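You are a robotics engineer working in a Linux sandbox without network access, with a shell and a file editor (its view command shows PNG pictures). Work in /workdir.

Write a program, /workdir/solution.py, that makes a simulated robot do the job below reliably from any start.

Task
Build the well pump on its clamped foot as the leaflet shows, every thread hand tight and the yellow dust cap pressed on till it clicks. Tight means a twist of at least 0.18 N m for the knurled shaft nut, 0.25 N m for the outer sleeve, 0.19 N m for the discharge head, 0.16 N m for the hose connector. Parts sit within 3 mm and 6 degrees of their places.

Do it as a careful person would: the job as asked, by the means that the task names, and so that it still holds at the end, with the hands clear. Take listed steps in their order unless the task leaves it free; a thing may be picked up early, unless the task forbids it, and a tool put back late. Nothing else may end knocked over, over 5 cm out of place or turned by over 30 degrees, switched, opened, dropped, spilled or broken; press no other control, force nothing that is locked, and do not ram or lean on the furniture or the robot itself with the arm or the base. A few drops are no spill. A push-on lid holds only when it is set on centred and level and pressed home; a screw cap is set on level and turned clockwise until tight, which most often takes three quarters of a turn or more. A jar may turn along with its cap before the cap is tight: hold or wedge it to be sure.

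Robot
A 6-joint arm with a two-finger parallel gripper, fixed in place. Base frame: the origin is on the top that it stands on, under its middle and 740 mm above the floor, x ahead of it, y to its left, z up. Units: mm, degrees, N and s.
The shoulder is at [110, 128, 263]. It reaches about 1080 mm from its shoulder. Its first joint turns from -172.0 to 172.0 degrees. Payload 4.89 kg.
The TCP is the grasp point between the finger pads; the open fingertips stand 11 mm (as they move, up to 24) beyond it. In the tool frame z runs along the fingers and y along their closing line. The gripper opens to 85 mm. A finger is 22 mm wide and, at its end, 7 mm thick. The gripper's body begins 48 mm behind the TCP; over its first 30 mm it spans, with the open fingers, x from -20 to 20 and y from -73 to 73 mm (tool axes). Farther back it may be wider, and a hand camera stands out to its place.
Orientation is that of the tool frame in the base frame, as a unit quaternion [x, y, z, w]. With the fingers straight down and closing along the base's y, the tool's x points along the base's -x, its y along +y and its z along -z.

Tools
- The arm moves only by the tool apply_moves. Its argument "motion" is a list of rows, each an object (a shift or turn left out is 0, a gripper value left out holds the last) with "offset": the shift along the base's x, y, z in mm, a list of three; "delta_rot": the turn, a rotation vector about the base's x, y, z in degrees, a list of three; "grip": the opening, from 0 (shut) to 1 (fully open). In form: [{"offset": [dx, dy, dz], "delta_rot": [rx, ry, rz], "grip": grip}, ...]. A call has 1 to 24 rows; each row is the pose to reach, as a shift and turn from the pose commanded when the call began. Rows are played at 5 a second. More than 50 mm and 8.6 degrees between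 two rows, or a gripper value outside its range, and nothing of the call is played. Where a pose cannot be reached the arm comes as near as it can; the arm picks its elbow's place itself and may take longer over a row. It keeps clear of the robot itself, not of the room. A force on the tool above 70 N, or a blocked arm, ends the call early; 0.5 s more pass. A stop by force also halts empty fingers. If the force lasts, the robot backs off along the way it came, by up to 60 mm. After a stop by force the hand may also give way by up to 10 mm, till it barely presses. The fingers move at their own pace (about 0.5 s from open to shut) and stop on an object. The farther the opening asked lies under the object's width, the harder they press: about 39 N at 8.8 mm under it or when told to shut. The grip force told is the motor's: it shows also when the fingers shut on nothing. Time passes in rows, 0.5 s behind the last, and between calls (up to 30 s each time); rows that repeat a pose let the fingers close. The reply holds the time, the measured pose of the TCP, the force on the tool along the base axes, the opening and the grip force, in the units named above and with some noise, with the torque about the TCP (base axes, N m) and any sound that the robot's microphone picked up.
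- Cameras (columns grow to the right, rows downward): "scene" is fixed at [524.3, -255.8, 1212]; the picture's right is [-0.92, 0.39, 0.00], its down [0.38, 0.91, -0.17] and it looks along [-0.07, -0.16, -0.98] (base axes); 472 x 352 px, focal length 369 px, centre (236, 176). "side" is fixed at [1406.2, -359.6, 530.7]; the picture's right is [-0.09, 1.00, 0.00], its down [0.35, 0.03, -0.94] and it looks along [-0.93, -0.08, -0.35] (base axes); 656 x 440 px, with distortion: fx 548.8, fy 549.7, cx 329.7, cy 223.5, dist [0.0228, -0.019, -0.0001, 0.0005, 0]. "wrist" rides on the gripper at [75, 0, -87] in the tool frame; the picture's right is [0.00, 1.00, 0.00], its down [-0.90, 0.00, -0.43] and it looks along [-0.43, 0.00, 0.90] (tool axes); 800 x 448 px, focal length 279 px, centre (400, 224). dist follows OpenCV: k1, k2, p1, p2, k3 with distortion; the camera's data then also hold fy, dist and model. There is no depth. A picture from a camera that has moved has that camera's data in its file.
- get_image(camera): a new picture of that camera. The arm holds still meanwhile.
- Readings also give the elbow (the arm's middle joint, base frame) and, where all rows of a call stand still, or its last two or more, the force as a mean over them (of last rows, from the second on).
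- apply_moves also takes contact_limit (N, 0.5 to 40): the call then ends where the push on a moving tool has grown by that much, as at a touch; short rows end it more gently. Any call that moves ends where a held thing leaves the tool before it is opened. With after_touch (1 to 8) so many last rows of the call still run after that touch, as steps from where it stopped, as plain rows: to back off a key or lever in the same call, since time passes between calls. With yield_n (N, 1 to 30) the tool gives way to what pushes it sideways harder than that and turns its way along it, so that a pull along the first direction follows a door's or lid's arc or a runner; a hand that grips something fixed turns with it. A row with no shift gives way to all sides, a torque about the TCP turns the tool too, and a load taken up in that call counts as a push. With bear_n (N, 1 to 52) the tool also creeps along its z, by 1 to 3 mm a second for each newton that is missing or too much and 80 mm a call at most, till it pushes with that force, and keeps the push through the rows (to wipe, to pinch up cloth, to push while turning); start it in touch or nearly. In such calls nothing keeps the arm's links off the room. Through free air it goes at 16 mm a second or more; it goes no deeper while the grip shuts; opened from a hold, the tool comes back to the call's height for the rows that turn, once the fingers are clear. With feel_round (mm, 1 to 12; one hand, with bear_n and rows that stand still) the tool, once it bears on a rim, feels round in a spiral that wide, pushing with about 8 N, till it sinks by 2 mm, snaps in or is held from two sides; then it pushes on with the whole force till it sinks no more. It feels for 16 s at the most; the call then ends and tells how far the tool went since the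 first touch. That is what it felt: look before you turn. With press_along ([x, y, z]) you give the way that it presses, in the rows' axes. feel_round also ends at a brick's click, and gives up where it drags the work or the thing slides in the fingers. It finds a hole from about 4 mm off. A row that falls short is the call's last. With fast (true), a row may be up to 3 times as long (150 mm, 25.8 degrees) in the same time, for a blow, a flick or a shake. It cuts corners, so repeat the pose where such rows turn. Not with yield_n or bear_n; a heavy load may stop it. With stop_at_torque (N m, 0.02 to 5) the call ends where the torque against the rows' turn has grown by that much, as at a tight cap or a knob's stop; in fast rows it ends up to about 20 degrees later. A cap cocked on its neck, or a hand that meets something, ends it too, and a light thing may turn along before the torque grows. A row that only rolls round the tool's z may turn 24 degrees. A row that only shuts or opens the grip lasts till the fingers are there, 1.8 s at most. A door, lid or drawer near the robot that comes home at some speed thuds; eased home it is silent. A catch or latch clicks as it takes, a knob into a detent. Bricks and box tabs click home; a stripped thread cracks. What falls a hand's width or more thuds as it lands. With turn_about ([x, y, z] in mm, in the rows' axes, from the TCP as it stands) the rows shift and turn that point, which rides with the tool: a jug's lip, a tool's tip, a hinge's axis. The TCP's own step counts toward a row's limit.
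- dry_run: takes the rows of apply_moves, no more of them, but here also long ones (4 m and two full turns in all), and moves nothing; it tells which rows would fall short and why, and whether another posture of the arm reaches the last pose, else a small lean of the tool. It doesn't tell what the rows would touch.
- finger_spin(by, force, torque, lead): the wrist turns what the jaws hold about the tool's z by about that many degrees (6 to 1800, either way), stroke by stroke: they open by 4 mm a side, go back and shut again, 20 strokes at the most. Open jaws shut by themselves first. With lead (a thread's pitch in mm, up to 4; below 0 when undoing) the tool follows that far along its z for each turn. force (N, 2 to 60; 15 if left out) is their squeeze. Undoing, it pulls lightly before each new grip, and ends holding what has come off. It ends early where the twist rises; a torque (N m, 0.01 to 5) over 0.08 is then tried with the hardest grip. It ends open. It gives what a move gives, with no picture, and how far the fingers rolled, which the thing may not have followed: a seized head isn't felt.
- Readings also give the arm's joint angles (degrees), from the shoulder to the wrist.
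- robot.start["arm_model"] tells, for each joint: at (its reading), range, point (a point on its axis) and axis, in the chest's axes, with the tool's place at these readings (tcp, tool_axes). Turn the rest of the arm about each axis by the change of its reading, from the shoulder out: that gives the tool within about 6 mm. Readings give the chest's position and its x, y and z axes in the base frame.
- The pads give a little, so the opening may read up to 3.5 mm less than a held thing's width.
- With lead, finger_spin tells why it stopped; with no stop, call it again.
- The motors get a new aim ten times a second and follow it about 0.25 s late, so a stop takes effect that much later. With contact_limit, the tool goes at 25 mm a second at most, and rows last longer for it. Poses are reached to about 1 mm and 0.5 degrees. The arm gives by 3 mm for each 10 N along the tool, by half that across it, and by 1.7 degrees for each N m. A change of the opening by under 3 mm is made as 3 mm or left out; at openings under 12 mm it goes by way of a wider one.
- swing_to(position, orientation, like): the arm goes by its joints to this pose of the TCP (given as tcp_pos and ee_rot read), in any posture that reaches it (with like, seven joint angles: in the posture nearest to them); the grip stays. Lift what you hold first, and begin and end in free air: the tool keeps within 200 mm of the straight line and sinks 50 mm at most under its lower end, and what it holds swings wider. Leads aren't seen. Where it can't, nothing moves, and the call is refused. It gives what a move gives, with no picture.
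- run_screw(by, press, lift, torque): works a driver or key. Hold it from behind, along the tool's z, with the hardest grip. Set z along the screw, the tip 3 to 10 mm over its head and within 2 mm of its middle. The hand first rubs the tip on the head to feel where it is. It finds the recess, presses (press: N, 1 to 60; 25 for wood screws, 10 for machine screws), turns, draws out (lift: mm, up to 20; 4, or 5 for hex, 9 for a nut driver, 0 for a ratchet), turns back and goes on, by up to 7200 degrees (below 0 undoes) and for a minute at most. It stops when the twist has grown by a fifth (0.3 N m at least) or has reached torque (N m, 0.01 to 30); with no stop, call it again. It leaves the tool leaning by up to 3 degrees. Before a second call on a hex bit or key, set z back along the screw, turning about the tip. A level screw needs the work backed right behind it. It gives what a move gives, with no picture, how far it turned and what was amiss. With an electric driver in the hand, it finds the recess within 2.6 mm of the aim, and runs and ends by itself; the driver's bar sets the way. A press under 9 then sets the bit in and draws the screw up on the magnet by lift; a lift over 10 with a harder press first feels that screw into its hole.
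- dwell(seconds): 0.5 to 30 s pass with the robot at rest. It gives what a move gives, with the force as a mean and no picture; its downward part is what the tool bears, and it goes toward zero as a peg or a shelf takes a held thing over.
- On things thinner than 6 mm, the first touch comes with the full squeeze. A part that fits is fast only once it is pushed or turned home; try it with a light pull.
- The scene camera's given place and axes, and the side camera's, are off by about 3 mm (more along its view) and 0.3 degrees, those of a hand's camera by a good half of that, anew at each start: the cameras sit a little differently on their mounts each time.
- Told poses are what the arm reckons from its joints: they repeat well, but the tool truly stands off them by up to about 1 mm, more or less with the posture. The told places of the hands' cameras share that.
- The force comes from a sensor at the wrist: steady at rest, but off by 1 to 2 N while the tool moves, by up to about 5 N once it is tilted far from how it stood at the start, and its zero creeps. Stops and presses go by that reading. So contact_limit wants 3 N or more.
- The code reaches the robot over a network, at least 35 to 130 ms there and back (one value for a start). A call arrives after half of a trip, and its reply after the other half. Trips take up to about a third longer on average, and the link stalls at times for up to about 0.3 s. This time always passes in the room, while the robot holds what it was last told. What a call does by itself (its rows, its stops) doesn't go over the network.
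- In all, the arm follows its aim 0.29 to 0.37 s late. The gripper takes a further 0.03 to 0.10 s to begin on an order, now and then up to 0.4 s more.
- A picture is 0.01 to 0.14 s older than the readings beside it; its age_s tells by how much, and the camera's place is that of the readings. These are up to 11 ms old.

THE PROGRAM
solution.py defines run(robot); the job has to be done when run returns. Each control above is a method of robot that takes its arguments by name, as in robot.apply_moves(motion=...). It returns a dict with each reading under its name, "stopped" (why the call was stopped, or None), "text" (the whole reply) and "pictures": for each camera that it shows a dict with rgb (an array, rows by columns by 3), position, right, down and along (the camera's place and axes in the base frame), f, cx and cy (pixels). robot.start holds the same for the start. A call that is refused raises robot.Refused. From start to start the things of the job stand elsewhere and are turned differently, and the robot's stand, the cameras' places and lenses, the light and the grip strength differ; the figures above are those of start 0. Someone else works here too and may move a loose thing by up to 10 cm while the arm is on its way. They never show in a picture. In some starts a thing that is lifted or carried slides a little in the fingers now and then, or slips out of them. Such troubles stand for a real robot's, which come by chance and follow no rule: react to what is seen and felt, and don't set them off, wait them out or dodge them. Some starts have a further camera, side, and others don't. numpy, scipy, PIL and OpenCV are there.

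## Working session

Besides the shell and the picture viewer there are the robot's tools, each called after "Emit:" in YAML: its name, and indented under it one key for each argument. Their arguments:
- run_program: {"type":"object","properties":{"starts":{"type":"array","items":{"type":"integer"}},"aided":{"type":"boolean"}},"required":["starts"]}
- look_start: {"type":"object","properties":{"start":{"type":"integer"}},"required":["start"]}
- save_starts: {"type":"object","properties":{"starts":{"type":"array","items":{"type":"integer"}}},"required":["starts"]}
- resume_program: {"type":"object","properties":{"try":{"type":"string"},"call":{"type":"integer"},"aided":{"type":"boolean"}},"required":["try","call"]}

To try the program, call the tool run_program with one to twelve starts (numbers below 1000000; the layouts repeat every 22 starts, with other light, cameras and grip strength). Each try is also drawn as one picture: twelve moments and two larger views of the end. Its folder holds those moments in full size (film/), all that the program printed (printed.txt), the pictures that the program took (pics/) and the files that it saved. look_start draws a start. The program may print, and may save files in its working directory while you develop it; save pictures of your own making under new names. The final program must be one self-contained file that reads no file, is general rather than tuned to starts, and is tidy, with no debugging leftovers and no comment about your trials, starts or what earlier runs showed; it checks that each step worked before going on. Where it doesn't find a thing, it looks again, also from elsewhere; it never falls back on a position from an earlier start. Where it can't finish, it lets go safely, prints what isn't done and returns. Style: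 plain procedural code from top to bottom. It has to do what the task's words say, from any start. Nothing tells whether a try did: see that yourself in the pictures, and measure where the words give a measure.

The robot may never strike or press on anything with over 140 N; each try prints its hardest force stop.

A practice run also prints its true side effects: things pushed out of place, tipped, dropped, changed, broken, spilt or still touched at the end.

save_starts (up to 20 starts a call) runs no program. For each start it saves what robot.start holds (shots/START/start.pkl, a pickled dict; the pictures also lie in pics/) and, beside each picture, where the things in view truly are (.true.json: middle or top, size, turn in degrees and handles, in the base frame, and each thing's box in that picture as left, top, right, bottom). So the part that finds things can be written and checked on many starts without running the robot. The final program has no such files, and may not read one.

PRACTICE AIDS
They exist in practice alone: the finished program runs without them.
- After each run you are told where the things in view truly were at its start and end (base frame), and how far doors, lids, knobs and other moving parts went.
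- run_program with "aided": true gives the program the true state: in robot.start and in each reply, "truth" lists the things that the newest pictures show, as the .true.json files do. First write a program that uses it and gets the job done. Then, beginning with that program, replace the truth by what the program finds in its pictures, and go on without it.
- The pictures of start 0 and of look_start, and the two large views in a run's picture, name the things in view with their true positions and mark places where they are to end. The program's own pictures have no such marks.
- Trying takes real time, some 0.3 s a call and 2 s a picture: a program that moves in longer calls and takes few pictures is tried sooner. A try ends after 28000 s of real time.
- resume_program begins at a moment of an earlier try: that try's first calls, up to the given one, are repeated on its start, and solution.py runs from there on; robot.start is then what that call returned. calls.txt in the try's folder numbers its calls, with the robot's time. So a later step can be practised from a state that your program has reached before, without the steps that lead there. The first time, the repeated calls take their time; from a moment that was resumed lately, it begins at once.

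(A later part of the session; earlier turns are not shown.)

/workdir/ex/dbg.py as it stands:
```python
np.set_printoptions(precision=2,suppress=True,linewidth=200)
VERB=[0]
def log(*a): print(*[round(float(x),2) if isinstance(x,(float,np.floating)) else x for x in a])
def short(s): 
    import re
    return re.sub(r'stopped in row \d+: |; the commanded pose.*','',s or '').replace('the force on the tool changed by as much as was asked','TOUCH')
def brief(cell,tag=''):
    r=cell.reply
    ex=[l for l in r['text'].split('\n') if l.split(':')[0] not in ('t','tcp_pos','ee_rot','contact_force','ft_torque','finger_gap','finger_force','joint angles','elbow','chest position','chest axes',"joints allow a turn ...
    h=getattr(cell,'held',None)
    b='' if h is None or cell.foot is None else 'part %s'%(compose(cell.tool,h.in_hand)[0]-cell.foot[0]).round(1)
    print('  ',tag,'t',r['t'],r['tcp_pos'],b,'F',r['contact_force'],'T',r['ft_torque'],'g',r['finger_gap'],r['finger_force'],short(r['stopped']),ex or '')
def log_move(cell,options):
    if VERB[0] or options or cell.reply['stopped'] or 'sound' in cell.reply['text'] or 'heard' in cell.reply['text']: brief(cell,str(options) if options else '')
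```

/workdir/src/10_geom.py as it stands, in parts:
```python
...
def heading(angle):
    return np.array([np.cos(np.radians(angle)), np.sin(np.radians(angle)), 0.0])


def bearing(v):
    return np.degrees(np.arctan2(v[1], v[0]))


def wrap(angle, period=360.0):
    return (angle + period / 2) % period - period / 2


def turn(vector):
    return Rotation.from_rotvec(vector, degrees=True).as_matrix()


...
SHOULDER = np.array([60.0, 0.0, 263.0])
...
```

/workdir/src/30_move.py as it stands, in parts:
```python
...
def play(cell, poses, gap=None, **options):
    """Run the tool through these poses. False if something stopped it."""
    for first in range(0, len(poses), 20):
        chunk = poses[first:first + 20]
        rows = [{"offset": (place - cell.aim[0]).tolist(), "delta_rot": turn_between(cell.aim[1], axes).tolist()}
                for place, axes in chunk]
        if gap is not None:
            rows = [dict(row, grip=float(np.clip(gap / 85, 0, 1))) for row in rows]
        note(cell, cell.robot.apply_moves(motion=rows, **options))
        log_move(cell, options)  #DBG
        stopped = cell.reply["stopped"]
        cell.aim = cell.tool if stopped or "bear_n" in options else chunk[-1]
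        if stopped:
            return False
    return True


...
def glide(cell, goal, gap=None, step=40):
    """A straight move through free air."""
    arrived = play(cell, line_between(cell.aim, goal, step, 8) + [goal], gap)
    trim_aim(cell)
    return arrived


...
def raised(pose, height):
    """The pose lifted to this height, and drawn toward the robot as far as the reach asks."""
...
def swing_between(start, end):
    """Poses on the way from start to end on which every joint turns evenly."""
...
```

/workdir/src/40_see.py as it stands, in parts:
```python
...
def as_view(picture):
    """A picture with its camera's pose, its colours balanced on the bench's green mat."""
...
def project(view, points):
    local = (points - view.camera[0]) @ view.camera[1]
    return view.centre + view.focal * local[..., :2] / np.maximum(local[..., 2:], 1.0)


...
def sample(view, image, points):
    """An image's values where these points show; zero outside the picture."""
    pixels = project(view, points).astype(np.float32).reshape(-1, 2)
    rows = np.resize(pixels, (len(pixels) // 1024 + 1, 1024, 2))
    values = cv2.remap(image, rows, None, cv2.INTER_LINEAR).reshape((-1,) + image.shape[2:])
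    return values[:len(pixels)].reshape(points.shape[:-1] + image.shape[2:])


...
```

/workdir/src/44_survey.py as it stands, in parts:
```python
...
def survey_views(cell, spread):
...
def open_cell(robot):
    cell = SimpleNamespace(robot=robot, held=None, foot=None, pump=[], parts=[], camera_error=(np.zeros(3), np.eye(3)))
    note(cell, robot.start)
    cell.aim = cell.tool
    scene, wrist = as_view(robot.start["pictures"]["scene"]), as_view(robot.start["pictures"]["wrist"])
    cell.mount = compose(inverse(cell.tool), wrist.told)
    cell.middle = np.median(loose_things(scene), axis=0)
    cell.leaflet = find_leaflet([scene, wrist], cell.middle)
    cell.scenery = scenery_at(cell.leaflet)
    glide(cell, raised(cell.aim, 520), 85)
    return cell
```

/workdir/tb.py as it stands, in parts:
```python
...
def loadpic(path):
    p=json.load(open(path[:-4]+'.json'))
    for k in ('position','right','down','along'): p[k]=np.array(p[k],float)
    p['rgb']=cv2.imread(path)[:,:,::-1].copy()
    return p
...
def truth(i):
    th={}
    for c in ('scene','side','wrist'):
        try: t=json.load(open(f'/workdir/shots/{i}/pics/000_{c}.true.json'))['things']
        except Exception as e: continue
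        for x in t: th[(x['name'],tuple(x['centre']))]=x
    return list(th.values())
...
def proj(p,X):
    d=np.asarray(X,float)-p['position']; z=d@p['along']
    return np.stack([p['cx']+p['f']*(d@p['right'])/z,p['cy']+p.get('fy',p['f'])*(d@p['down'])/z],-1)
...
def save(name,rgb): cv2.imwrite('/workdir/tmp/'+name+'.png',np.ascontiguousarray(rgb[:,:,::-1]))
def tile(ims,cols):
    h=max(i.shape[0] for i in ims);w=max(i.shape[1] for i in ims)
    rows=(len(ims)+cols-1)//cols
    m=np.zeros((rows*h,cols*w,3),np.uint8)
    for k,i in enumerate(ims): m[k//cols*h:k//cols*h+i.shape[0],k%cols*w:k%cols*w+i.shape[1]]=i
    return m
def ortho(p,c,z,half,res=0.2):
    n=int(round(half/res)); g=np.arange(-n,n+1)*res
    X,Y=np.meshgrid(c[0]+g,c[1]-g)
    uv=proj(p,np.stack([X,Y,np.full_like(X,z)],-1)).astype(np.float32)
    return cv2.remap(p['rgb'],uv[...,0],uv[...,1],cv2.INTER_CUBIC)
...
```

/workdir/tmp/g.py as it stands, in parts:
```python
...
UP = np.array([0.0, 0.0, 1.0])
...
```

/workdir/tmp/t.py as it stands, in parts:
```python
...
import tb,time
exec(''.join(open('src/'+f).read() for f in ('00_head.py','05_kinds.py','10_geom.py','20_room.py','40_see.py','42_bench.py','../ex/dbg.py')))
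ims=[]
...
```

Emit:
run_program:
  starts: [36]
  aided: true

```text
start 36: the program ran to its end; ended at 3 s after 2 calls; force stops 0; side effects: none; picture: runs/023_start36/film.png
truly, at the start (base frame, mm): strainer ring middle [261.0, -517.0, 11.0], turned 12.0 degrees; stage impeller middle [461.0, -516.0, 5.0], turned -50.0 degrees; diffuser bowl middle [319.0, -784.0, 10.0], turned 84.0 degrees; stage impeller middle [191.0, -659.0, 5.0], turned -39.0 degrees; diffuser bowl middle [367.0, -667.0, 10.0], turned -92.0 degrees; stage impeller middle [490.0, -431.0, 5.0], turned 165.0 degrees; diffuser bowl middle [191.0, -778.0, 10.0], turned 55.0 degrees; stage impeller middle [346.0, -920.0, 5.0], turned -52.0 degrees; diffuser bowl middle [371.0, -580.0, 10.0], turned 12.0 degrees; bearing spider middle [438.0, -908.0, 6.0], turned 22.0 degrees; shaft bush middle [417.0, -371.0, 9.0], turned 90.0 degrees; valve poppet middle [238.0, -384.0, 16.0], turned -88.0 degrees; knurled shaft nut middle [136.0, -492.0, 5.0], turned 63.0 degrees; outer sleeve middle [242.0, -221.0, 29.0], turned -77.0 degrees; discharge head middle [119.0, -342.0, 17.0], turned -159.0 degrees; hose connector middle [393.0, -115.0, 16.0], turned -83.0 degrees
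truly, at the end (base frame, mm): strainer ring middle [261.0, -517.0, 11.0], turned 12.0 degrees; stage impeller middle [461.0, -516.0, 5.0], turned -50.0 degrees; diffuser bowl middle [319.0, -784.0, 10.0], turned 84.0 degrees; stage impeller middle [191.0, -659.0, 5.0], turned -39.0 degrees; diffuser bowl middle [367.0, -667.0, 10.0], turned -92.0 degrees; stage impeller middle [490.0, -431.0, 5.0], turned 165.0 degrees; diffuser bowl middle [191.0, -778.0, 10.0], turned 55.0 degrees; stage impeller middle [346.0, -920.0, 5.0], turned -52.0 degrees; diffuser bowl middle [371.0, -580.0, 10.0], turned 12.0 degrees; bearing spider middle [438.0, -908.0, 6.0], turned 22.0 degrees; shaft bush middle [417.0, -371.0, 9.0], turned 90.0 degrees; valve poppet middle [238.0, -384.0, 16.0], turned -88.0 degrees; knurled shaft nut middle [136.0, -492.0, 5.0], turned 63.0 degrees; outer sleeve middle [242.0, -221.0, 29.0], turned -77.0 degrees; discharge head middle [119.0, -342.0, 17.0], turned -159.0 degrees; hose connector middle [393.0, -115.0, 16.0], turned -83.0 degrees
[-188.31 -711.14  520.  ] [-119.5    46.34   12.03   58.37   90.   -119.38]
t: 0.9
tcp_pos: [-200.8, -747.4, 386.6]
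ee_rot: [0.001, 1.0, -0.001, 0.0]
contact_force: [-1.0, 0.0, -0.1]
ft_torque: [0.0, -0.13, -0.01]
finger_gap: 85.2
finger_force: 0.1
joint angles: [-119.0, 43.4, 0.0, 38.3, 81.7, 90.0, -118.9]
elbow: [-74.9, -259.1, 571.9]
out of reach, approached as far as the arm can: row 1 (row 1: the arm would meet the robot's body; short by 29.0 mm and 0.0 degrees)
joints allow a turn about the tool's z of: [290.0, -50.0]
chest position: [-0.1, -0.2, 262.9]
chest axes: [[1.0, 0.0, 0.0], [0.0, 1.0, 0.0], [0.0, 0.0, 1.0]]
t: 2.5
tcp_pos: [-200.8, -747.4, 386.4]
ee_rot: [0.001, 1.0, 0.0, 0.0]
contact_force: [-0.9, 0.0, -0.1]
mean force: [-0.88, 0.03, -0.27]
ft_torque: [0.0, -0.13, -0.01]
finger_gap: 85.2
finger_force: 0.0
joint angles: [-119.0, 43.4, 0.0, 38.2, 81.7, 90.0, -118.9]
elbow: [-76.0, -259.0, 572.0]
chest position: [-0.1, -0.2, 262.9]
chest axes: [[1.0, 0.0, 0.0], [0.0, 1.0, 0.0], [0.0, 0.0, 1.0]]
```

```bash
cd /workdir && python3 - <<'E'
s=open('src/30_move.py').read()
s=s.replace('''        stopped = cell.reply["stopped"]
''','''        stopped = cell.reply["stopped"] or "out of reach" in cell.reply["text"]
''')
open('src/30_move.py','w').write(s)
s=open('src/44_survey.py').read()
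s=s.replace('''    glide(cell, raised(cell.aim, 520), 85)
''','''    play(cell, [raised(cell.aim, height) for height in np.linspace(cell.aim[0][2], 520, 10)], 85)
    swing = turn(UP * wrap(bearing(cell.middle - SHOULDER) - bearing(cell.aim[0] - SHOULDER)))
    play(cell, swing_between(cell.aim, (SHOULDER + swing @ (cell.aim[0] - SHOULDER), swing @ cell.aim[1])))
''')
open('src/44_survey.py','w').write(s)
s=open('ex/dbg.py').read()
s=s.replace("or 'sound' in","or 'out of reach' in cell.reply['text'] or 'sound' in")
open('ex/dbg.py','w').write(s)
E
./mk <<'E'
def run(robot):
    cell=open_cell(robot)
    v=survey_views(cell,1)
    log(len(v))
E
```

```text
(no output)
```

Emit:
run_program:
  starts: [36,2,3,4,5,6,7,8,9,10,11,12]
  aided: true

```text
start 36: the program ran to its end; ended at 29 s after 18 calls; force stops 0; side effects: none; picture: runs/024_start36/film.png
truly, at the start (base frame, mm): strainer ring middle [261.0, -517.0, 11.0], turned 12.0 degrees; stage impeller middle [461.0, -516.0, 5.0], turned -50.0 degrees; diffuser bowl middle [319.0, -784.0, 10.0], turned 84.0 degrees; stage impeller middle [191.0, -659.0, 5.0], turned -39.0 degrees; diffuser bowl middle [367.0, -667.0, 10.0], turned -92.0 degrees; stage impeller middle [490.0, -431.0, 5.0], turned 165.0 degrees; diffuser bowl middle [191.0, -778.0, 10.0], turned 55.0 degrees; stage impeller middle [346.0, -920.0, 5.0], turned -52.0 degrees; diffuser bowl middle [371.0, -580.0, 10.0], turned 12.0 degrees; bearing spider middle [438.0, -908.0, 6.0], turned 22.0 degrees; shaft bush middle [417.0, -371.0, 9.0], turned 90.0 degrees; valve poppet middle [238.0, -384.0, 16.0], turned -88.0 degrees; knurled shaft nut middle [136.0, -492.0, 5.0], turned 63.0 degrees; outer sleeve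 middle [242.0, -221.0, 29.0], turned -77.0 degrees; discharge head middle [119.0, -342.0, 17.0], turned -159.0 degrees; hose connector middle [393.0, -115.0, 16.0], turned -83.0 degrees
truly, at the end (base frame, mm): strainer ring middle [261.0, -517.0, 11.0], turned 12.0 degrees; stage impeller middle [461.0, -516.0, 5.0], turned -50.0 degrees; diffuser bowl middle [319.0, -784.0, 10.0], turned 84.0 degrees; stage impeller middle [191.0, -659.0, 5.0], turned -39.0 degrees; diffuser bowl middle [367.0, -667.0, 10.0], turned -92.0 degrees; stage impeller middle [490.0, -431.0, 5.0], turned 165.0 degrees; diffuser bowl middle [191.0, -778.0, 10.0], turned 55.0 degrees; stage impeller middle [346.0, -920.0, 5.0], turned -52.0 degrees; diffuser bowl middle [371.0, -580.0, 10.0], turned 12.0 degrees; bearing spider middle [438.0, -908.0, 6.0], turned 22.0 degrees; shaft bush middle [417.0, -371.0, 9.0], turned 90.0 degrees; valve poppet middle [238.0, -384.0, 16.0], turned -88.0 degrees; knurled shaft nut middle [136.0, -492.0, 5.0], turned 63.0 degrees; outer sleeve middle [242.0, -221.0, 29.0], turned -77.0 degrees; discharge head middle [119.0, -342.0, 17.0], turned -159.0 degrees; hose connector middle [393.0, -115.0, 16.0], turned -83.0 degrees
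leaflet [  85.43 -693.18   85.5 ] 1.0
    t 3.0 [-189.4, -715.6, 501.1]  F [-0.8, -1.0, -0.1] T [0.14, -0.11, -0.01] g 85.2 0.1  ["out of reach, approached as far as the arm can: row 9 (row 9: the arm would meet the robot's body; short by 5.0 mm and 0.0 degrees)"]
5

start 2: the program ran to its end; ended at 22 s after 17 calls; force stops 0; side effects: none; picture: runs/024_start2/film.png
truly, at the start (base frame, mm): strainer ring middle [277.0, -485.0, 11.0], turned -128.0 degrees; stage impeller middle [416.0, -207.0, 5.0], turned 173.0 degrees; diffuser bowl middle [229.0, -54.0, 10.0], turned 26.0 degrees; stage impeller middle [579.0, -583.0, 5.0], turned 39.0 degrees; diffuser bowl middle [563.0, -477.0, 10.0], turned 130.0 degrees; stage impeller middle [385.0, -576.0, 5.0], turned 6.0 degrees; diffuser bowl middle [485.0, -388.0, 10.0], turned -174.0 degrees; stage impeller middle [575.0, -334.0, 5.0], turned 172.0 degrees; diffuser bowl middle [389.0, -374.0, 10.0], turned -132.0 degrees; bearing spider middle [663.0, -616.0, 6.0], turned 163.0 degrees; shaft bush middle [669.0, -407.0, 9.0], turned -121.0 degrees; valve poppet middle [270.0, -151.0, 17.0], turned -130.0 degrees; knurled shaft nut middle [356.0, -262.0, 5.0], turned 59.0 degrees; outer sleeve middle [231.0, -409.0, 30.0], turned -174.0 degrees; discharge head middle [100.0, -259.0, 18.0], turned -68.0 degrees; hose connector middle [397.0, -132.0, 16.0], turned 135.0 degrees
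truly, at the end (base frame, mm): strainer ring middle [277.0, -485.0, 11.0], turned -128.0 degrees; stage impeller middle [416.0, -207.0, 5.0], turned 173.0 degrees; diffuser bowl middle [229.0, -54.0, 10.0], turned 26.0 degrees; stage impeller middle [579.0, -583.0, 5.0], turned 39.0 degrees; diffuser bowl middle [563.0, -477.0, 10.0], turned 130.0 degrees; stage impeller middle [385.0, -576.0, 5.0], turned 6.0 degrees; diffuser bowl middle [485.0, -388.0, 10.0], turned -174.0 degrees; stage impeller middle [575.0, -334.0, 5.0], turned 172.0 degrees; diffuser bowl middle [389.0, -374.0, 10.0], turned -132.0 degrees; bearing spider middle [663.0, -616.0, 6.0], turned 163.0 degrees; shaft bush middle [669.0, -407.0, 9.0], turned -121.0 degrees; valve poppet middle [270.0, -151.0, 17.0], turned -130.0 degrees; knurled shaft nut middle [356.0, -262.0, 5.0], turned 59.0 degrees; outer sleeve middle [231.0, -409.0, 30.0], turned -174.0 degrees; discharge head middle [100.0, -259.0, 18.0], turned -68.0 degrees; hose connector middle [397.0, -132.0, 16.0], turned 135.0 degrees
leaflet [ 263.44 -563.66  137.61] 1.56
5

start 3: the program ran to its end; ended at 22 s after 17 calls; force stops 0; side effects: none; picture: runs/024_start3/film.png
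truly, at the start (base frame, mm): strainer ring middle [556.0, -651.0, 11.0], turned 57.0 degrees; stage impeller middle [479.0, -524.0, 5.0], turned 86.0 degrees; diffuser bowl middle [534.0, -447.0, 10.0], turned -149.0 degrees; stage impeller middle [658.0, -642.0, 5.0], turned 24.0 degrees; diffuser bowl middle [279.0, -564.0, 10.0], turned 179.0 degrees; stage impeller middle [393.0, -484.0, 5.0], turned 24.0 degrees; diffuser bowl middle [632.0, -518.0, 10.0], turned -176.0 degrees; stage impeller middle [495.0, -774.0, 5.0], turned -70.0 degrees; diffuser bowl middle [656.0, -800.0, 10.0], turned -162.0 degrees; bearing spider middle [440.0, -361.0, 6.0], turned -71.0 degrees; shaft bush middle [585.0, -569.0, 9.0], turned -117.0 degrees; valve poppet middle [127.0, -344.0, 17.0], turned -20.0 degrees; knurled shaft nut middle [352.0, -394.0, 5.0], turned 55.0 degrees; outer sleeve middle [304.0, -254.0, 30.0], turned 158.0 degrees; discharge head middle [187.0, -392.0, 18.0], turned -48.0 degrees; hose connector middle [216.0, -314.0, 16.0], turned -44.0 degrees
truly, at the end (base frame, mm): strainer ring middle [556.0, -651.0, 11.0], turned 57.0 degrees; stage impeller middle [479.0, -524.0, 5.0], turned 86.0 degrees; diffuser bowl middle [534.0, -447.0, 10.0], turned -149.0 degrees; stage impeller middle [658.0, -642.0, 5.0], turned 24.0 degrees; diffuser bowl middle [279.0, -564.0, 10.0], turned 179.0 degrees; stage impeller middle [393.0, -484.0, 5.0], turned 24.0 degrees; diffuser bowl middle [632.0, -518.0, 10.0], turned -176.0 degrees; stage impeller middle [495.0, -774.0, 5.0], turned -70.0 degrees; diffuser bowl middle [656.0, -800.0, 10.0], turned -162.0 degrees; bearing spider middle [440.0, -361.0, 6.0], turned -71.0 degrees; shaft bush middle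 [585.0, -569.0, 9.0], turned -117.0 degrees; valve poppet middle [127.0, -344.0, 17.0], turned -20.0 degrees; knurled shaft nut middle [352.0, -394.0, 5.0], turned 55.0 degrees; outer sleeve middle [304.0, -254.0, 30.0], turned 158.0 degrees; discharge head middle [187.0, -392.0, 18.0], turned -48.0 degrees; hose connector middle [216.0, -314.0, 16.0], turned -44.0 degrees
leaflet [ 341.47 -763.51  132.39] 2.12
5

start 4: the program ran to its end; ended at 21 s after 17 calls; force stops 0; side effects: none; picture: runs/024_start4/film.png
truly, at the start (base frame, mm): strainer ring middle [476.0, -574.0, 11.0], turned 93.0 degrees; stage impeller middle [488.0, -337.0, 5.0], turned -158.0 degrees; diffuser bowl middle [508.0, -757.0, 10.0], turned 52.0 degrees; stage impeller middle [396.0, -462.0, 5.0], turned 105.0 degrees; diffuser bowl middle [204.0, -524.0, 10.0], turned 101.0 degrees; stage impeller middle [407.0, -901.0, 5.0], turned 47.0 degrees; diffuser bowl middle [313.0, -727.0, 10.0], turned -94.0 degrees; stage impeller middle [331.0, -848.0, 5.0], turned -157.0 degrees; diffuser bowl middle [302.0, -547.0, 10.0], turned -43.0 degrees; bearing spider middle [170.0, -737.0, 6.0], turned -71.0 degrees; shaft bush middle [157.0, -836.0, 9.0], turned -58.0 degrees; valve poppet middle [368.0, -290.0, 16.0], turned 140.0 degrees; knurled shaft nut middle [414.0, -383.0, 5.0], turned -66.0 degrees; outer sleeve middle [192.0, -270.0, 29.0], turned -1.0 degrees; discharge head middle [111.0, -366.0, 17.0], turned -55.0 degrees; hose connector middle [357.0, -152.0, 16.0], turned -170.0 degrees
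truly, at the end (base frame, mm): strainer ring middle [476.0, -574.0, 11.0], turned 93.0 degrees; stage impeller middle [488.0, -337.0, 5.0], turned -158.0 degrees; diffuser bowl middle [508.0, -757.0, 10.0], turned 52.0 degrees; stage impeller middle [396.0, -462.0, 5.0], turned 105.0 degrees; diffuser bowl middle [204.0, -524.0, 10.0], turned 101.0 degrees; stage impeller middle [407.0, -901.0, 5.0], turned 47.0 degrees; diffuser bowl middle [313.0, -727.0, 10.0], turned -94.0 degrees; stage impeller middle [331.0, -848.0, 5.0], turned -157.0 degrees; diffuser bowl middle [302.0, -547.0, 10.0], turned -43.0 degrees; bearing spider middle [170.0, -737.0, 6.0], turned -71.0 degrees; shaft bush middle [157.0, -836.0, 9.0], turned -58.0 degrees; valve poppet middle [368.0, -290.0, 16.0], turned 140.0 degrees; knurled shaft nut middle [414.0, -383.0, 5.0], turned -66.0 degrees; outer sleeve middle [192.0, -270.0, 29.0], turned -1.0 degrees; discharge head middle [111.0, -366.0, 17.0], turned -55.0 degrees; hose connector middle [357.0, -152.0, 16.0], turned -170.0 degrees
leaflet [  86.12 -639.79   93.  ] 1.16
5

start 5: the program ran to its end; ended at 22 s after 17 calls; force stops 0; side effects: none; picture: runs/024_start5/film.png
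truly, at the start (base frame, mm): strainer ring middle [439.0, -273.0, 11.0], turned -93.0 degrees; stage impeller middle [549.0, -198.0, 5.0], turned 34.0 degrees; diffuser bowl middle [636.0, -135.0, 10.0], turned -58.0 degrees; stage impeller middle [928.0, -89.0, 5.0], turned 168.0 degrees; diffuser bowl middle [759.0, -304.0, 10.0], turned -164.0 degrees; stage impeller middle [629.0, -294.0, 5.0], turned -171.0 degrees; diffuser bowl middle [617.0, 24.0, 10.0], turned 119.0 degrees; stage impeller middle [879.0, 11.0, 5.0], turned -19.0 degrees; diffuser bowl middle [756.0, 26.0, 10.0], turned -19.0 degrees; bearing spider middle [793.0, -150.0, 6.0], turned 108.0 degrees; shaft bush middle [750.0, -229.0, 9.0], turned 52.0 degrees; valve poppet middle [347.0, -110.0, 17.0], turned -1.0 degrees; knurled shaft nut middle [459.0, 32.0, 5.0], turned -71.0 degrees; outer sleeve middle [315.0, -240.0, 30.0], turned 75.0 degrees; discharge head middle [182.0, -248.0, 18.0], turned 162.0 degrees; hose connector middle [582.0, -51.0, 16.0], turned -4.0 degrees
truly, at the end (base frame, mm): strainer ring middle [439.0, -273.0, 11.0], turned -93.0 degrees; stage impeller middle [549.0, -198.0, 5.0], turned 34.0 degrees; diffuser bowl middle [636.0, -135.0, 10.0], turned -58.0 degrees; stage impeller middle [928.0, -89.0, 5.0], turned 168.0 degrees; diffuser bowl middle [759.0, -304.0, 10.0], turned -164.0 degrees; stage impeller middle [629.0, -294.0, 5.0], turned -171.0 degrees; diffuser bowl middle [617.0, 24.0, 10.0], turned 119.0 degrees; stage impeller middle [879.0, 11.0, 5.0], turned -19.0 degrees; diffuser bowl middle [756.0, 26.0, 10.0], turned -19.0 degrees; bearing spider middle [793.0, -150.0, 6.0], turned 108.0 degrees; shaft bush middle [750.0, -229.0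, 9.0], turned 52.0 degrees; valve poppet middle [347.0, -110.0, 17.0], turned -1.0 degrees; knurled shaft nut middle [459.0, 32.0, 5.0], turned -71.0 degrees; outer sleeve middle [315.0, -240.0, 30.0], turned 75.0 degrees; discharge head middle [182.0, -248.0, 18.0], turned 162.0 degrees; hose connector middle [582.0, -51.0, 16.0], turned -4.0 degrees
leaflet [ 655.73 -369.92  175.86] 1.77
5

start 6: the program ran to its end; ended at 23 s after 17 calls; force stops 0; side effects: none; picture: runs/024_start6/film.png
truly, at the start (base frame, mm): strainer ring middle [559.0, -211.0, 11.0], turned 44.0 degrees; stage impeller middle [571.0, -28.0, 5.0], turned -128.0 degrees; diffuser bowl middle [705.0, 43.0, 10.0], turned 92.0 degrees; stage impeller middle [855.0, 42.0, 5.0], turned -126.0 degrees; diffuser bowl middle [794.0, -240.0, 10.0], turned 107.0 degrees; stage impeller middle [918.0, -49.0, 5.0], turned 143.0 degrees; diffuser bowl middle [653.0, -189.0, 10.0], turned 170.0 degrees; stage impeller middle [780.0, -16.0, 5.0], turned -123.0 degrees; diffuser bowl middle [761.0, -98.0, 10.0], turned -160.0 degrees; bearing spider middle [897.0, -127.0, 6.0], turned 112.0 degrees; shaft bush middle [693.0, -43.0, 9.0], turned -7.0 degrees; valve poppet middle [383.0, -339.0, 17.0], turned 74.0 degrees; knurled shaft nut middle [361.0, -171.0, 5.0], turned 102.0 degrees; outer sleeve middle [459.0, -41.0, 30.0], turned 176.0 degrees; discharge head middle [293.0, -53.0, 18.0], turned 91.0 degrees; hose connector middle [474.0, -240.0, 16.0], turned 139.0 degrees
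truly, at the end (base frame, mm): strainer ring middle [559.0, -211.0, 11.0], turned 44.0 degrees; stage impeller middle [571.0, -28.0, 5.0], turned -128.0 degrees; diffuser bowl middle [705.0, 43.0, 10.0], turned 92.0 degrees; stage impeller middle [855.0, 42.0, 5.0], turned -126.0 degrees; diffuser bowl middle [794.0, -240.0, 10.0], turned 107.0 degrees; stage impeller middle [918.0, -49.0, 5.0], turned 143.0 degrees; diffuser bowl middle [653.0, -189.0, 10.0], turned 170.0 degrees; stage impeller middle [780.0, -16.0, 5.0], turned -123.0 degrees; diffuser bowl middle [761.0, -98.0, 10.0], turned -160.0 degrees; bearing spider middle [897.0, -127.0, 6.0], turned 112.0 degrees; shaft bush middle [693.0, -43.0, 9.0], turned -7.0 degrees; valve poppet middle [383.0, -339.0, 17.0], turned 74.0 degrees; knurled shaft nut middle [361.0, -171.0, 5.0], turned 102.0 degrees; outer sleeve middle [459.0, -41.0, 30.0], turned 176.0 degrees; discharge head middle [293.0, -53.0, 18.0], turned 91.0 degrees; hose connector middle [474.0, -240.0, 16.0], turned 139.0 degrees
leaflet [ 702.66 -370.59  185.25] 1.89
5

start 7: the program ran to its end; ended at 23 s after 17 calls; force stops 0; side effects: none; picture: runs/024_start7/film.png
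truly, at the start (base frame, mm): strainer ring middle [391.0, -609.0, 11.0], turned 87.0 degrees; stage impeller middle [382.0, -478.0, 5.0], turned 2.0 degrees; diffuser bowl middle [491.0, -356.0, 10.0], turned -11.0 degrees; stage impeller middle [503.0, -579.0, 5.0], turned 74.0 degrees; diffuser bowl middle [267.0, -502.0, 10.0], turned -140.0 degrees; stage impeller middle [253.0, -899.0, 5.0], turned 177.0 degrees; diffuser bowl middle [176.0, -472.0, 10.0], turned 60.0 degrees; stage impeller middle [228.0, -790.0, 5.0], turned 36.0 degrees; diffuser bowl middle [376.0, -720.0, 10.0], turned 92.0 degrees; bearing spider middle [217.0, -589.0, 6.0], turned -173.0 degrees; shaft bush middle [262.0, -668.0, 9.0], turned -122.0 degrees; valve poppet middle [418.0, -350.0, 16.0], turned 24.0 degrees; knurled shaft nut middle [320.0, -292.0, 5.0], turned 129.0 degrees; outer sleeve middle [189.0, -317.0, 29.0], turned -151.0 degrees; discharge head middle [177.0, -138.0, 17.0], turned 73.0 degrees; hose connector middle [425.0, -56.0, 16.0], turned 160.0 degrees
truly, at the end (base frame, mm): strainer ring middle [391.0, -609.0, 11.0], turned 87.0 degrees; stage impeller middle [382.0, -478.0, 5.0], turned 2.0 degrees; diffuser bowl middle [491.0, -356.0, 10.0], turned -11.0 degrees; stage impeller middle [503.0, -579.0, 5.0], turned 74.0 degrees; diffuser bowl middle [267.0, -502.0, 10.0], turned -140.0 degrees; stage impeller middle [253.0, -899.0, 5.0], turned 177.0 degrees; diffuser bowl middle [176.0, -472.0, 10.0], turned 60.0 degrees; stage impeller middle [228.0, -790.0, 5.0], turned 36.0 degrees; diffuser bowl middle [376.0, -720.0, 10.0], turned 92.0 degrees; bearing spider middle [217.0, -589.0, 6.0], turned -173.0 degrees; shaft bush middle [262.0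, -668.0, 9.0], turned -122.0 degrees; valve poppet middle [418.0, -350.0, 16.0], turned 24.0 degrees; knurled shaft nut middle [320.0, -292.0, 5.0], turned 129.0 degrees; outer sleeve middle [189.0, -317.0, 29.0], turned -151.0 degrees; discharge head middle [177.0, -138.0, 17.0], turned 73.0 degrees; hose connector middle [425.0, -56.0, 16.0], turned 160.0 degrees
leaflet [  76.53 -603.71   88.5 ] 2.05
5

start 8: the program ran to its end; ended at 22 s after 17 calls; force stops 0; side effects: none; picture: runs/024_start8/film.png
truly, at the start (base frame, mm): strainer ring middle [413.0, -353.0, 11.0], turned -44.0 degrees; stage impeller middle [338.0, -105.0, 5.0], turned -32.0 degrees; diffuser bowl middle [511.0, -216.0, 10.0], turned -21.0 degrees; stage impeller middle [646.0, -558.0, 5.0], turned 103.0 degrees; diffuser bowl middle [755.0, -578.0, 10.0], turned 87.0 degrees; stage impeller middle [532.0, -118.0, 5.0], turned 72.0 degrees; diffuser bowl middle [675.0, -382.0, 10.0], turned 12.0 degrees; stage impeller middle [735.0, -305.0, 5.0], turned 165.0 degrees; diffuser bowl middle [783.0, -365.0, 10.0], turned -50.0 degrees; bearing spider middle [653.0, -227.0, 6.0], turned 167.0 degrees; shaft bush middle [539.0, -409.0, 9.0], turned -125.0 degrees; valve poppet middle [451.0, -74.0, 17.0], turned 125.0 degrees; knurled shaft nut middle [545.0, -38.0, 5.0], turned -113.0 degrees; outer sleeve middle [292.0, 183.0, 30.0], turned 71.0 degrees; discharge head middle [405.0, 9.0, 18.0], turned -143.0 degrees; hose connector middle [303.0, -230.0, 16.0], turned -41.0 degrees
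truly, at the end (base frame, mm): strainer ring middle [413.0, -353.0, 11.0], turned -44.0 degrees; stage impeller middle [338.0, -105.0, 5.0], turned -32.0 degrees; diffuser bowl middle [511.0, -216.0, 10.0], turned -21.0 degrees; stage impeller middle [646.0, -558.0, 5.0], turned 103.0 degrees; diffuser bowl middle [755.0, -578.0, 10.0], turned 87.0 degrees; stage impeller middle [532.0, -118.0, 5.0], turned 72.0 degrees; diffuser bowl middle [675.0, -382.0, 10.0], turned 12.0 degrees; stage impeller middle [735.0, -305.0, 5.0], turned 165.0 degrees; diffuser bowl middle [783.0, -365.0, 10.0], turned -50.0 degrees; bearing spider middle [653.0, -227.0, 6.0], turned 167.0 degrees; shaft bush middle [539.0, -409.0, 9.0], turned -125.0 degrees; valve poppet middle [451.0, -74.0, 17.0], turned 125.0 degrees; knurled shaft nut middle [545.0, -38.0, 5.0], turned -113.0 degrees; outer sleeve middle [292.0, 183.0, 30.0], turned 71.0 degrees; discharge head middle [405.0, 9.0, 18.0], turned -143.0 degrees; hose connector middle [303.0, -230.0, 16.0], turned -41.0 degrees
leaflet [ 405.99 -468.99  135.75] 1.82
5

start 9: the program ran to its end; ended at 23 s after 17 calls; force stops 0; side effects: none; picture: runs/024_start9/film.png
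truly, at the start (base frame, mm): strainer ring middle [393.0, 41.0, 11.0], turned -103.0 degrees; stage impeller middle [566.0, -330.0, 5.0], turned 85.0 degrees; diffuser bowl middle [695.0, -92.0, 10.0], turned -65.0 degrees; stage impeller middle [860.0, -17.0, 5.0], turned 100.0 degrees; diffuser bowl middle [719.0, -295.0, 10.0], turned -48.0 degrees; stage impeller middle [569.0, -114.0, 5.0], turned 111.0 degrees; diffuser bowl middle [546.0, 17.0, 10.0], turned 142.0 degrees; stage impeller middle [694.0, -211.0, 5.0], turned 132.0 degrees; diffuser bowl middle [581.0, -220.0, 10.0], turned -78.0 degrees; bearing spider middle [407.0, -285.0, 6.0], turned -90.0 degrees; shaft bush middle [799.0, -40.0, 9.0], turned -35.0 degrees; valve poppet middle [234.0, -183.0, 17.0], turned -35.0 degrees; knurled shaft nut middle [237.0, -258.0, 5.0], turned 78.0 degrees; outer sleeve middle [235.0, -24.0, 30.0], turned 44.0 degrees; discharge head middle [389.0, -72.0, 18.0], turned 18.0 degrees; hose connector middle [344.0, -232.0, 16.0], turned 76.0 degrees
truly, at the end (base frame, mm): strainer ring middle [393.0, 41.0, 11.0], turned -103.0 degrees; stage impeller middle [566.0, -330.0, 5.0], turned 85.0 degrees; diffuser bowl middle [695.0, -92.0, 10.0], turned -65.0 degrees; stage impeller middle [860.0, -17.0, 5.0], turned 100.0 degrees; diffuser bowl middle [719.0, -295.0, 10.0], turned -48.0 degrees; stage impeller middle [569.0, -114.0, 5.0], turned 111.0 degrees; diffuser bowl middle [546.0, 17.0, 10.0], turned 142.0 degrees; stage impeller middle [694.0, -211.0, 5.0], turned 132.0 degrees; diffuser bowl middle [581.0, -220.0, 10.0], turned -78.0 degrees; bearing spider middle [407.0, -285.0, 6.0], turned -90.0 degrees; shaft bush middle [799.0, -40.0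, 9.0], turned -35.0 degrees; valve poppet middle [234.0, -183.0, 17.0], turned -35.0 degrees; knurled shaft nut middle [237.0, -258.0, 5.0], turned 78.0 degrees; outer sleeve middle [235.0, -24.0, 30.0], turned 44.0 degrees; discharge head middle [389.0, -72.0, 18.0], turned 18.0 degrees; hose connector middle [344.0, -232.0, 16.0], turned 76.0 degrees
leaflet [ 700.3  -380.33  179.64] 1.51
5

start 10: the program ran to its end; ended at 22 s after 17 calls; force stops 0; side effects: none; picture: runs/024_start10/film.png
truly, at the start (base frame, mm): strainer ring middle [300.0, -240.0, 11.0], turned 35.0 degrees; stage impeller middle [691.0, -217.0, 5.0], turned -23.0 degrees; diffuser bowl middle [398.0, -267.0, 10.0], turned -51.0 degrees; stage impeller middle [631.0, -448.0, 5.0], turned 8.0 degrees; diffuser bowl middle [578.0, -297.0, 10.0], turned 64.0 degrees; stage impeller middle [611.0, -45.0, 5.0], turned -116.0 degrees; diffuser bowl middle [752.0, -369.0, 10.0], turned -55.0 degrees; stage impeller middle [633.0, -552.0, 5.0], turned -12.0 degrees; diffuser bowl middle [857.0, -304.0, 10.0], turned -1.0 degrees; bearing spider middle [777.0, -469.0, 6.0], turned 37.0 degrees; shaft bush middle [564.0, -378.0, 9.0], turned -86.0 degrees; valve poppet middle [453.0, -10.0, 17.0], turned -177.0 degrees; knurled shaft nut middle [513.0, -209.0, 5.0], turned 51.0 degrees; outer sleeve middle [282.0, 134.0, 30.0], turned 179.0 degrees; discharge head middle [502.0, 69.0, 18.0], turned 77.0 degrees; hose connector middle [557.0, -175.0, 16.0], turned 150.0 degrees
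truly, at the end (base frame, mm): strainer ring middle [300.0, -240.0, 11.0], turned 35.0 degrees; stage impeller middle [691.0, -217.0, 5.0], turned -23.0 degrees; diffuser bowl middle [398.0, -267.0, 10.0], turned -51.0 degrees; stage impeller middle [631.0, -448.0, 5.0], turned 8.0 degrees; diffuser bowl middle [578.0, -297.0, 10.0], turned 64.0 degrees; stage impeller middle [611.0, -45.0, 5.0], turned -116.0 degrees; diffuser bowl middle [752.0, -369.0, 10.0], turned -55.0 degrees; stage impeller middle [633.0, -552.0, 5.0], turned -12.0 degrees; diffuser bowl middle [857.0, -304.0, 10.0], turned -1.0 degrees; bearing spider middle [777.0, -469.0, 6.0], turned 37.0 degrees; shaft bush middle [564.0, -378.0, 9.0], turned -86.0 degrees; valve poppet middle [453.0, -10.0, 17.0], turned -177.0 degrees; knurled shaft nut middle [513.0, -209.0, 5.0], turned 51.0 degrees; outer sleeve middle [282.0, 134.0, 30.0], turned 179.0 degrees; discharge head middle [502.0, 69.0, 18.0], turned 77.0 degrees; hose connector middle [557.0, -175.0, 16.0], turned 150.0 degrees
leaflet [ 417.13 -472.58  133.5 ] 1.88
5

start 11: the program ran to its end; ended at 26 s after 18 calls; force stops 0; side effects: none; picture: runs/024_start11/film.png
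truly, at the start (base frame, mm): strainer ring middle [229.0, -752.0, 11.0], turned -74.0 degrees; stage impeller middle [418.0, -860.0, 5.0], turned -87.0 degrees; diffuser bowl middle [420.0, -936.0, 10.0], turned -63.0 degrees; stage impeller middle [198.0, -357.0, 5.0], turned 100.0 degrees; diffuser bowl middle [156.0, -616.0, 10.0], turned -157.0 degrees; stage impeller middle [382.0, -793.0, 5.0], turned -97.0 degrees; diffuser bowl middle [298.0, -589.0, 10.0], turned -16.0 degrees; stage impeller middle [382.0, -611.0, 5.0], turned 118.0 degrees; diffuser bowl middle [227.0, -903.0, 10.0], turned 40.0 degrees; bearing spider middle [387.0, -502.0, 6.0], turned 45.0 degrees; shaft bush middle [382.0, -731.0, 9.0], turned 58.0 degrees; valve poppet middle [393.0, -84.0, 16.0], turned -3.0 degrees; knurled shaft nut middle [266.0, -321.0, 5.0], turned -98.0 degrees; outer sleeve middle [363.0, -315.0, 29.0], turned -47.0 degrees; discharge head middle [203.0, -172.0, 17.0], turned 107.0 degrees; hose connector middle [424.0, -162.0, 16.0], turned 135.0 degrees
truly, at the end (base frame, mm): strainer ring middle [229.0, -752.0, 11.0], turned -74.0 degrees; stage impeller middle [418.0, -860.0, 5.0], turned -87.0 degrees; diffuser bowl middle [420.0, -936.0, 10.0], turned -63.0 degrees; stage impeller middle [198.0, -357.0, 5.0], turned 100.0 degrees; diffuser bowl middle [156.0, -616.0, 10.0], turned -157.0 degrees; stage impeller middle [382.0, -793.0, 5.0], turned -97.0 degrees; diffuser bowl middle [298.0, -589.0, 10.0], turned -16.0 degrees; stage impeller middle [382.0, -611.0, 5.0], turned 118.0 degrees; diffuser bowl middle [227.0, -903.0, 10.0], turned 40.0 degrees; bearing spider middle [387.0, -502.0, 6.0], turned 45.0 degrees; shaft bush middle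 [382.0, -731.0, 9.0], turned 58.0 degrees; valve poppet middle [393.0, -84.0, 16.0], turned -3.0 degrees; knurled shaft nut middle [266.0, -321.0, 5.0], turned -98.0 degrees; outer sleeve middle [363.0, -315.0, 29.0], turned -47.0 degrees; discharge head middle [203.0, -172.0, 17.0], turned 107.0 degrees; hose connector middle [424.0, -162.0, 16.0], turned 135.0 degrees
leaflet [  70.49 -600.74   83.25] 1.1
5

start 12: the program ran to its end; ended at 23 s after 17 calls; force stops 0; side effects: none; picture: runs/024_start12/film.png
truly, at the start (base frame, mm): strainer ring middle [120.0, -292.0, 11.0], turned -65.0 degrees; stage impeller middle [30.0, -464.0, 5.0], turned 179.0 degrees; diffuser bowl middle [202.0, -463.0, 10.0], turned -75.0 degrees; stage impeller middle [212.0, -709.0, 5.0], turned -65.0 degrees; diffuser bowl middle [186.0, -784.0, 10.0], turned 177.0 degrees; stage impeller middle [-51.0, -684.0, 5.0], turned -71.0 degrees; diffuser bowl middle [174.0, -577.0, 10.0], turned -83.0 degrees; stage impeller middle [-2.0, -857.0, 5.0], turned -46.0 degrees; diffuser bowl middle [304.0, -694.0, 10.0], turned -83.0 degrees; bearing spider middle [18.0, -737.0, 6.0], turned 173.0 degrees; shaft bush middle [123.0, -710.0, 9.0], turned 97.0 degrees; valve poppet middle [291.0, -207.0, 17.0], turned 134.0 degrees; knurled shaft nut middle [136.0, -486.0, 5.0], turned 158.0 degrees; outer sleeve middle [-69.0, -364.0, 30.0], turned -168.0 degrees; discharge head middle [273.0, -334.0, 18.0], turned -154.0 degrees; hose connector middle [3.0, -541.0, 16.0], turned -167.0 degrees
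truly, at the end (base frame, mm): strainer ring middle [120.0, -292.0, 11.0], turned -65.0 degrees; stage impeller middle [30.0, -464.0, 5.0], turned 179.0 degrees; diffuser bowl middle [202.0, -463.0, 10.0], turned -75.0 degrees; stage impeller middle [212.0, -709.0, 5.0], turned -65.0 degrees; diffuser bowl middle [186.0, -784.0, 10.0], turned 177.0 degrees; stage impeller middle [-51.0, -684.0, 5.0], turned -71.0 degrees; diffuser bowl middle [174.0, -577.0, 10.0], turned -83.0 degrees; stage impeller middle [-2.0, -857.0, 5.0], turned -46.0 degrees; diffuser bowl middle [304.0, -694.0, 10.0], turned -83.0 degrees; bearing spider middle [18.0, -737.0, 6.0], turned 173.0 degrees; shaft bush middle [123.0, -710.0, 9.0], turned 97.0 degrees; valve poppet middle [291.0, -207.0, 17.0], turned 134.0 degrees; knurled shaft nut middle [136.0, -486.0, 5.0], turned 158.0 degrees; outer sleeve middle [-69.0, -364.0, 30.0], turned -168.0 degrees; discharge head middle [273.0, -334.0, 18.0], turned -154.0 degrees; hose connector middle [3.0, -541.0, 16.0], turned -167.0 degrees
leaflet [-117.29 -651.41   84.36] 0.92
5
```

```bash
cd /workdir && cat >> tb.py <<'E'
def rpics(name,cam='wrist'):
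    return [loadpic(f) for f in sorted(glob.glob(f'/workdir/runs/{name}/pics/*{cam}.png'))]
SURVEYS={0:'021_start0',1:'021_start1',35:'021_start35',36:'024_start36',**{i:'024_start%d'%i for i in range(2,13)}}
def load_src(G):
    exec(''.join(open(f).read() for f in sorted(glob.glob('/workdir/src/*.py'))+['/workdir/ex/dbg.py']),G)
E
python3 - <<'E'
import tb; tb.load_src(globals())
ims=[np.clip(as_view(tb.rpics(tb.SURVEYS[i])[k]).rgb,0,255).astype(np.uint8) for i,k in ((0,3),(1,3),(36,3),(5,1),(8,4),(12,3))]
tb.save('a',tb.tile(ims,2))
E
```

```text
(no output)
```

View /workdir/tmp/a.png

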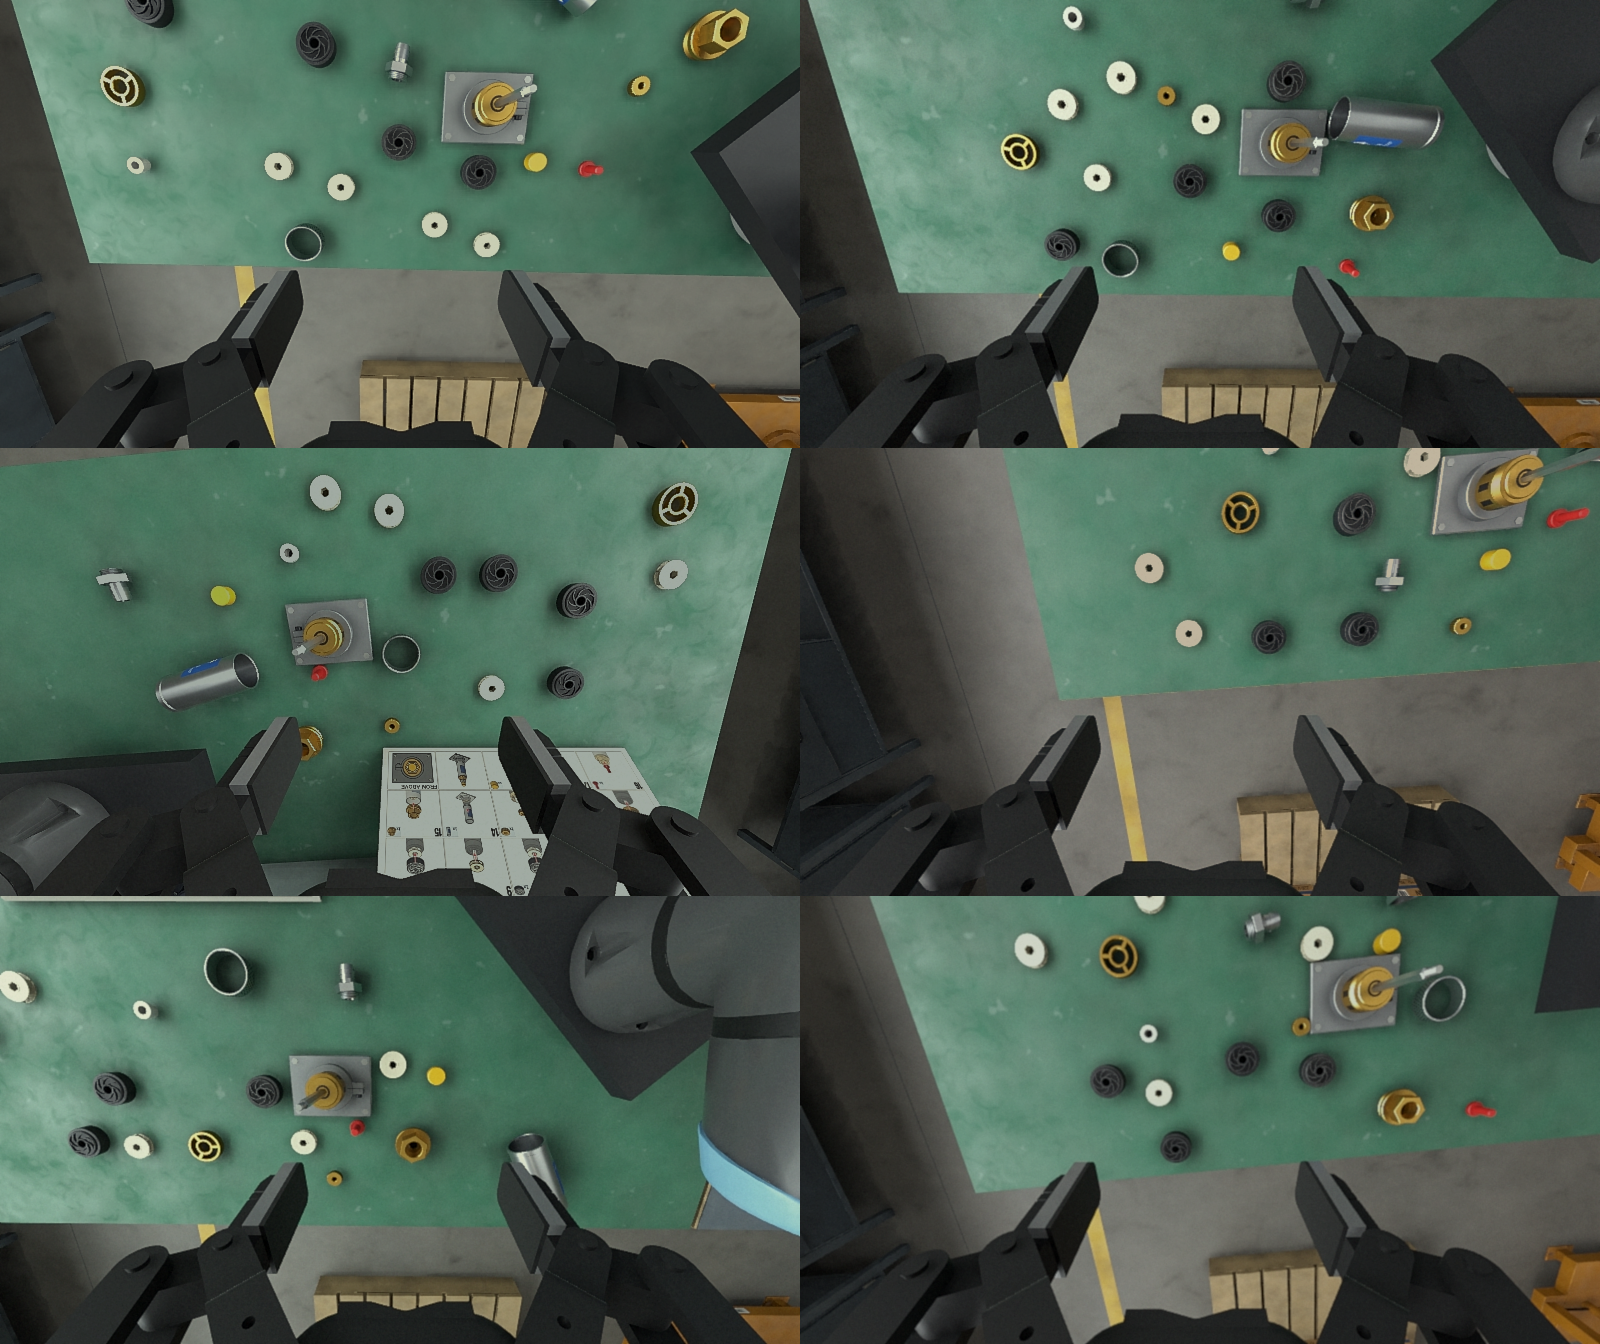

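```bash
cd /workdir && cat > tmp/c.py <<'E'
import sys; sys.path.insert(0,'/workdir')
import tb; tb.load_src(globals())
from collections import defaultdict
Z={'stage impeller':(13,10),'diffuser bowl':(17,20),'bearing spider':(23,12),'shaft bush':(9,18),'knurled shaft nut':(9,10),'discharge head':(18,35),'valve poppet':(2,20),'outer sleeve':(15,45),'hose connector':(4,22),'strainer ring':(28,15),'ringin':(15,0),'mat':(36,0)}
D=defaultdict(list)
a=np.array([heading(x) for x in range(0,360,30)])
for i,n in tb.SURVEYS.items():
    T=tb.truth(i)
    for p in tb.rpics(n)[1:]:
        v=as_view(p); im=cv2.GaussianBlur(v.rgb,(0,0),.6)
        for t in T:
          for nm in [t['name']]+(['ringin','mat'] if 'ring' in t['name'][-4:] else ['mat'] if 'imp' in t['name'] else []):
            r,z=Z[nm]; P=np.array([*t['centre'][:2],z])+a*r; uv=project(v,P)
            if uv[:,0].min()<5 or uv[:,0].max()>795 or uv[:,1].min()<5 or uv[:,1].max()>255: continue
            c=sample(v,im,P)+6
            D[nm]+=list(np.c_[np.log(c[:,1]/c[:,0]),np.log(c[:,1]/c[:,2]),c.mean(1)])
for k,x in D.items():
    x=np.array(x); print('%-18s'%k,len(x),*[np.percentile(x[:,j],[2,10,50,90,98]).round(2 if j<2 else 0) for j in range(3)])
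E
python3 tmp/c.py
```

```text
strainer ring      540 [0.03 0.07 0.12 0.28 0.35] [0.03 0.04 0.08 0.13 0.16] [ 43.  57. 111. 169. 188.]
ringin             576 [0.07 0.15 0.31 0.37 0.4 ] [0.05 0.09 0.16 0.18 0.2 ] [ 34.  40.  52.  85. 167.]
mat                2880 [0.11 0.27 0.38 0.44 0.47] [0.08 0.13 0.18 0.21 0.22] [ 57.  82. 103. 129. 149.]
stage impeller     2616 [-0.05 -0.01  0.03  0.07  0.11] [0.04 0.06 0.1  0.14 0.14] [152. 185. 203. 219. 231.]
diffuser bowl      2568 [0.   0.02 0.05 0.08 0.18] [-0.04 -0.02  0.01  0.03  0.08] [ 36.  42.  56.  84. 113.]
shaft bush         648 [-0.04  0.01  0.05  0.13  0.27] [0.02 0.04 0.08 0.13 0.14] [ 92. 130. 191. 218. 230.]
valve poppet       696 [-1.39 -1.33 -1.11 -0.8  -0.71] [0.04 0.05 0.08 0.12 0.14] [ 79.  87. 101. 122. 131.]
bearing spider     648 [-0.22 -0.18 -0.07  0.06  0.22] [0.12 0.17 0.51 0.69 0.87] [ 35.  64. 121. 188. 210.]
knurled shaft nut  696 [-0.22 -0.2  -0.15 -0.01  0.12] [0.23 0.47 0.65 0.75 0.79] [ 77.  95. 122. 162. 193.]
outer sleeve       492 [0.   0.02 0.04 0.07 0.1 ] [-0.    0.01  0.03  0.07  0.13] [ 76.  93. 139. 203. 214.]
hose connector     612 [0.   0.02 0.05 0.08 0.14] [0.   0.01 0.03 0.1  0.13] [ 74. 100. 155. 199. 212.]
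discharge head     372 [-0.27 -0.22 -0.16  0.    0.23] [0.23 0.46 0.66 0.78 0.87] [ 65.  84. 115. 161. 177.]
```

```bash
cd /workdir && python3 - <<'E'
import tb; tb.load_src(globals())
ims=[]
for i in (0,1,36,35,5,8,12,7):
    T=tb.truth(i)
    for nm in ('outer sleeve','hose connector','strainer ring'):
        c=np.array([t for t in T if t['name']==nm][0]['centre'])
        P=sorted(tb.rpics(tb.SURVEYS[i])[1:],key=lambda p:np.linalg.norm(p['position']-c)+1000*(not 20<tb.proj(p,c)[1]<240))
        p=dict(P[0]); p['rgb']=np.clip(as_view(p).rgb,0,255).astype(np.uint8)
        ims.append(tb.ortho(p,c,c[2],{'o':80,'h':40,'s':50}[nm[0]],{'o':.6,'h':.3,'s':.375}[nm[0]]))
tb.save('a',tb.tile(ims,6))
E
```

```text
(no output)
```

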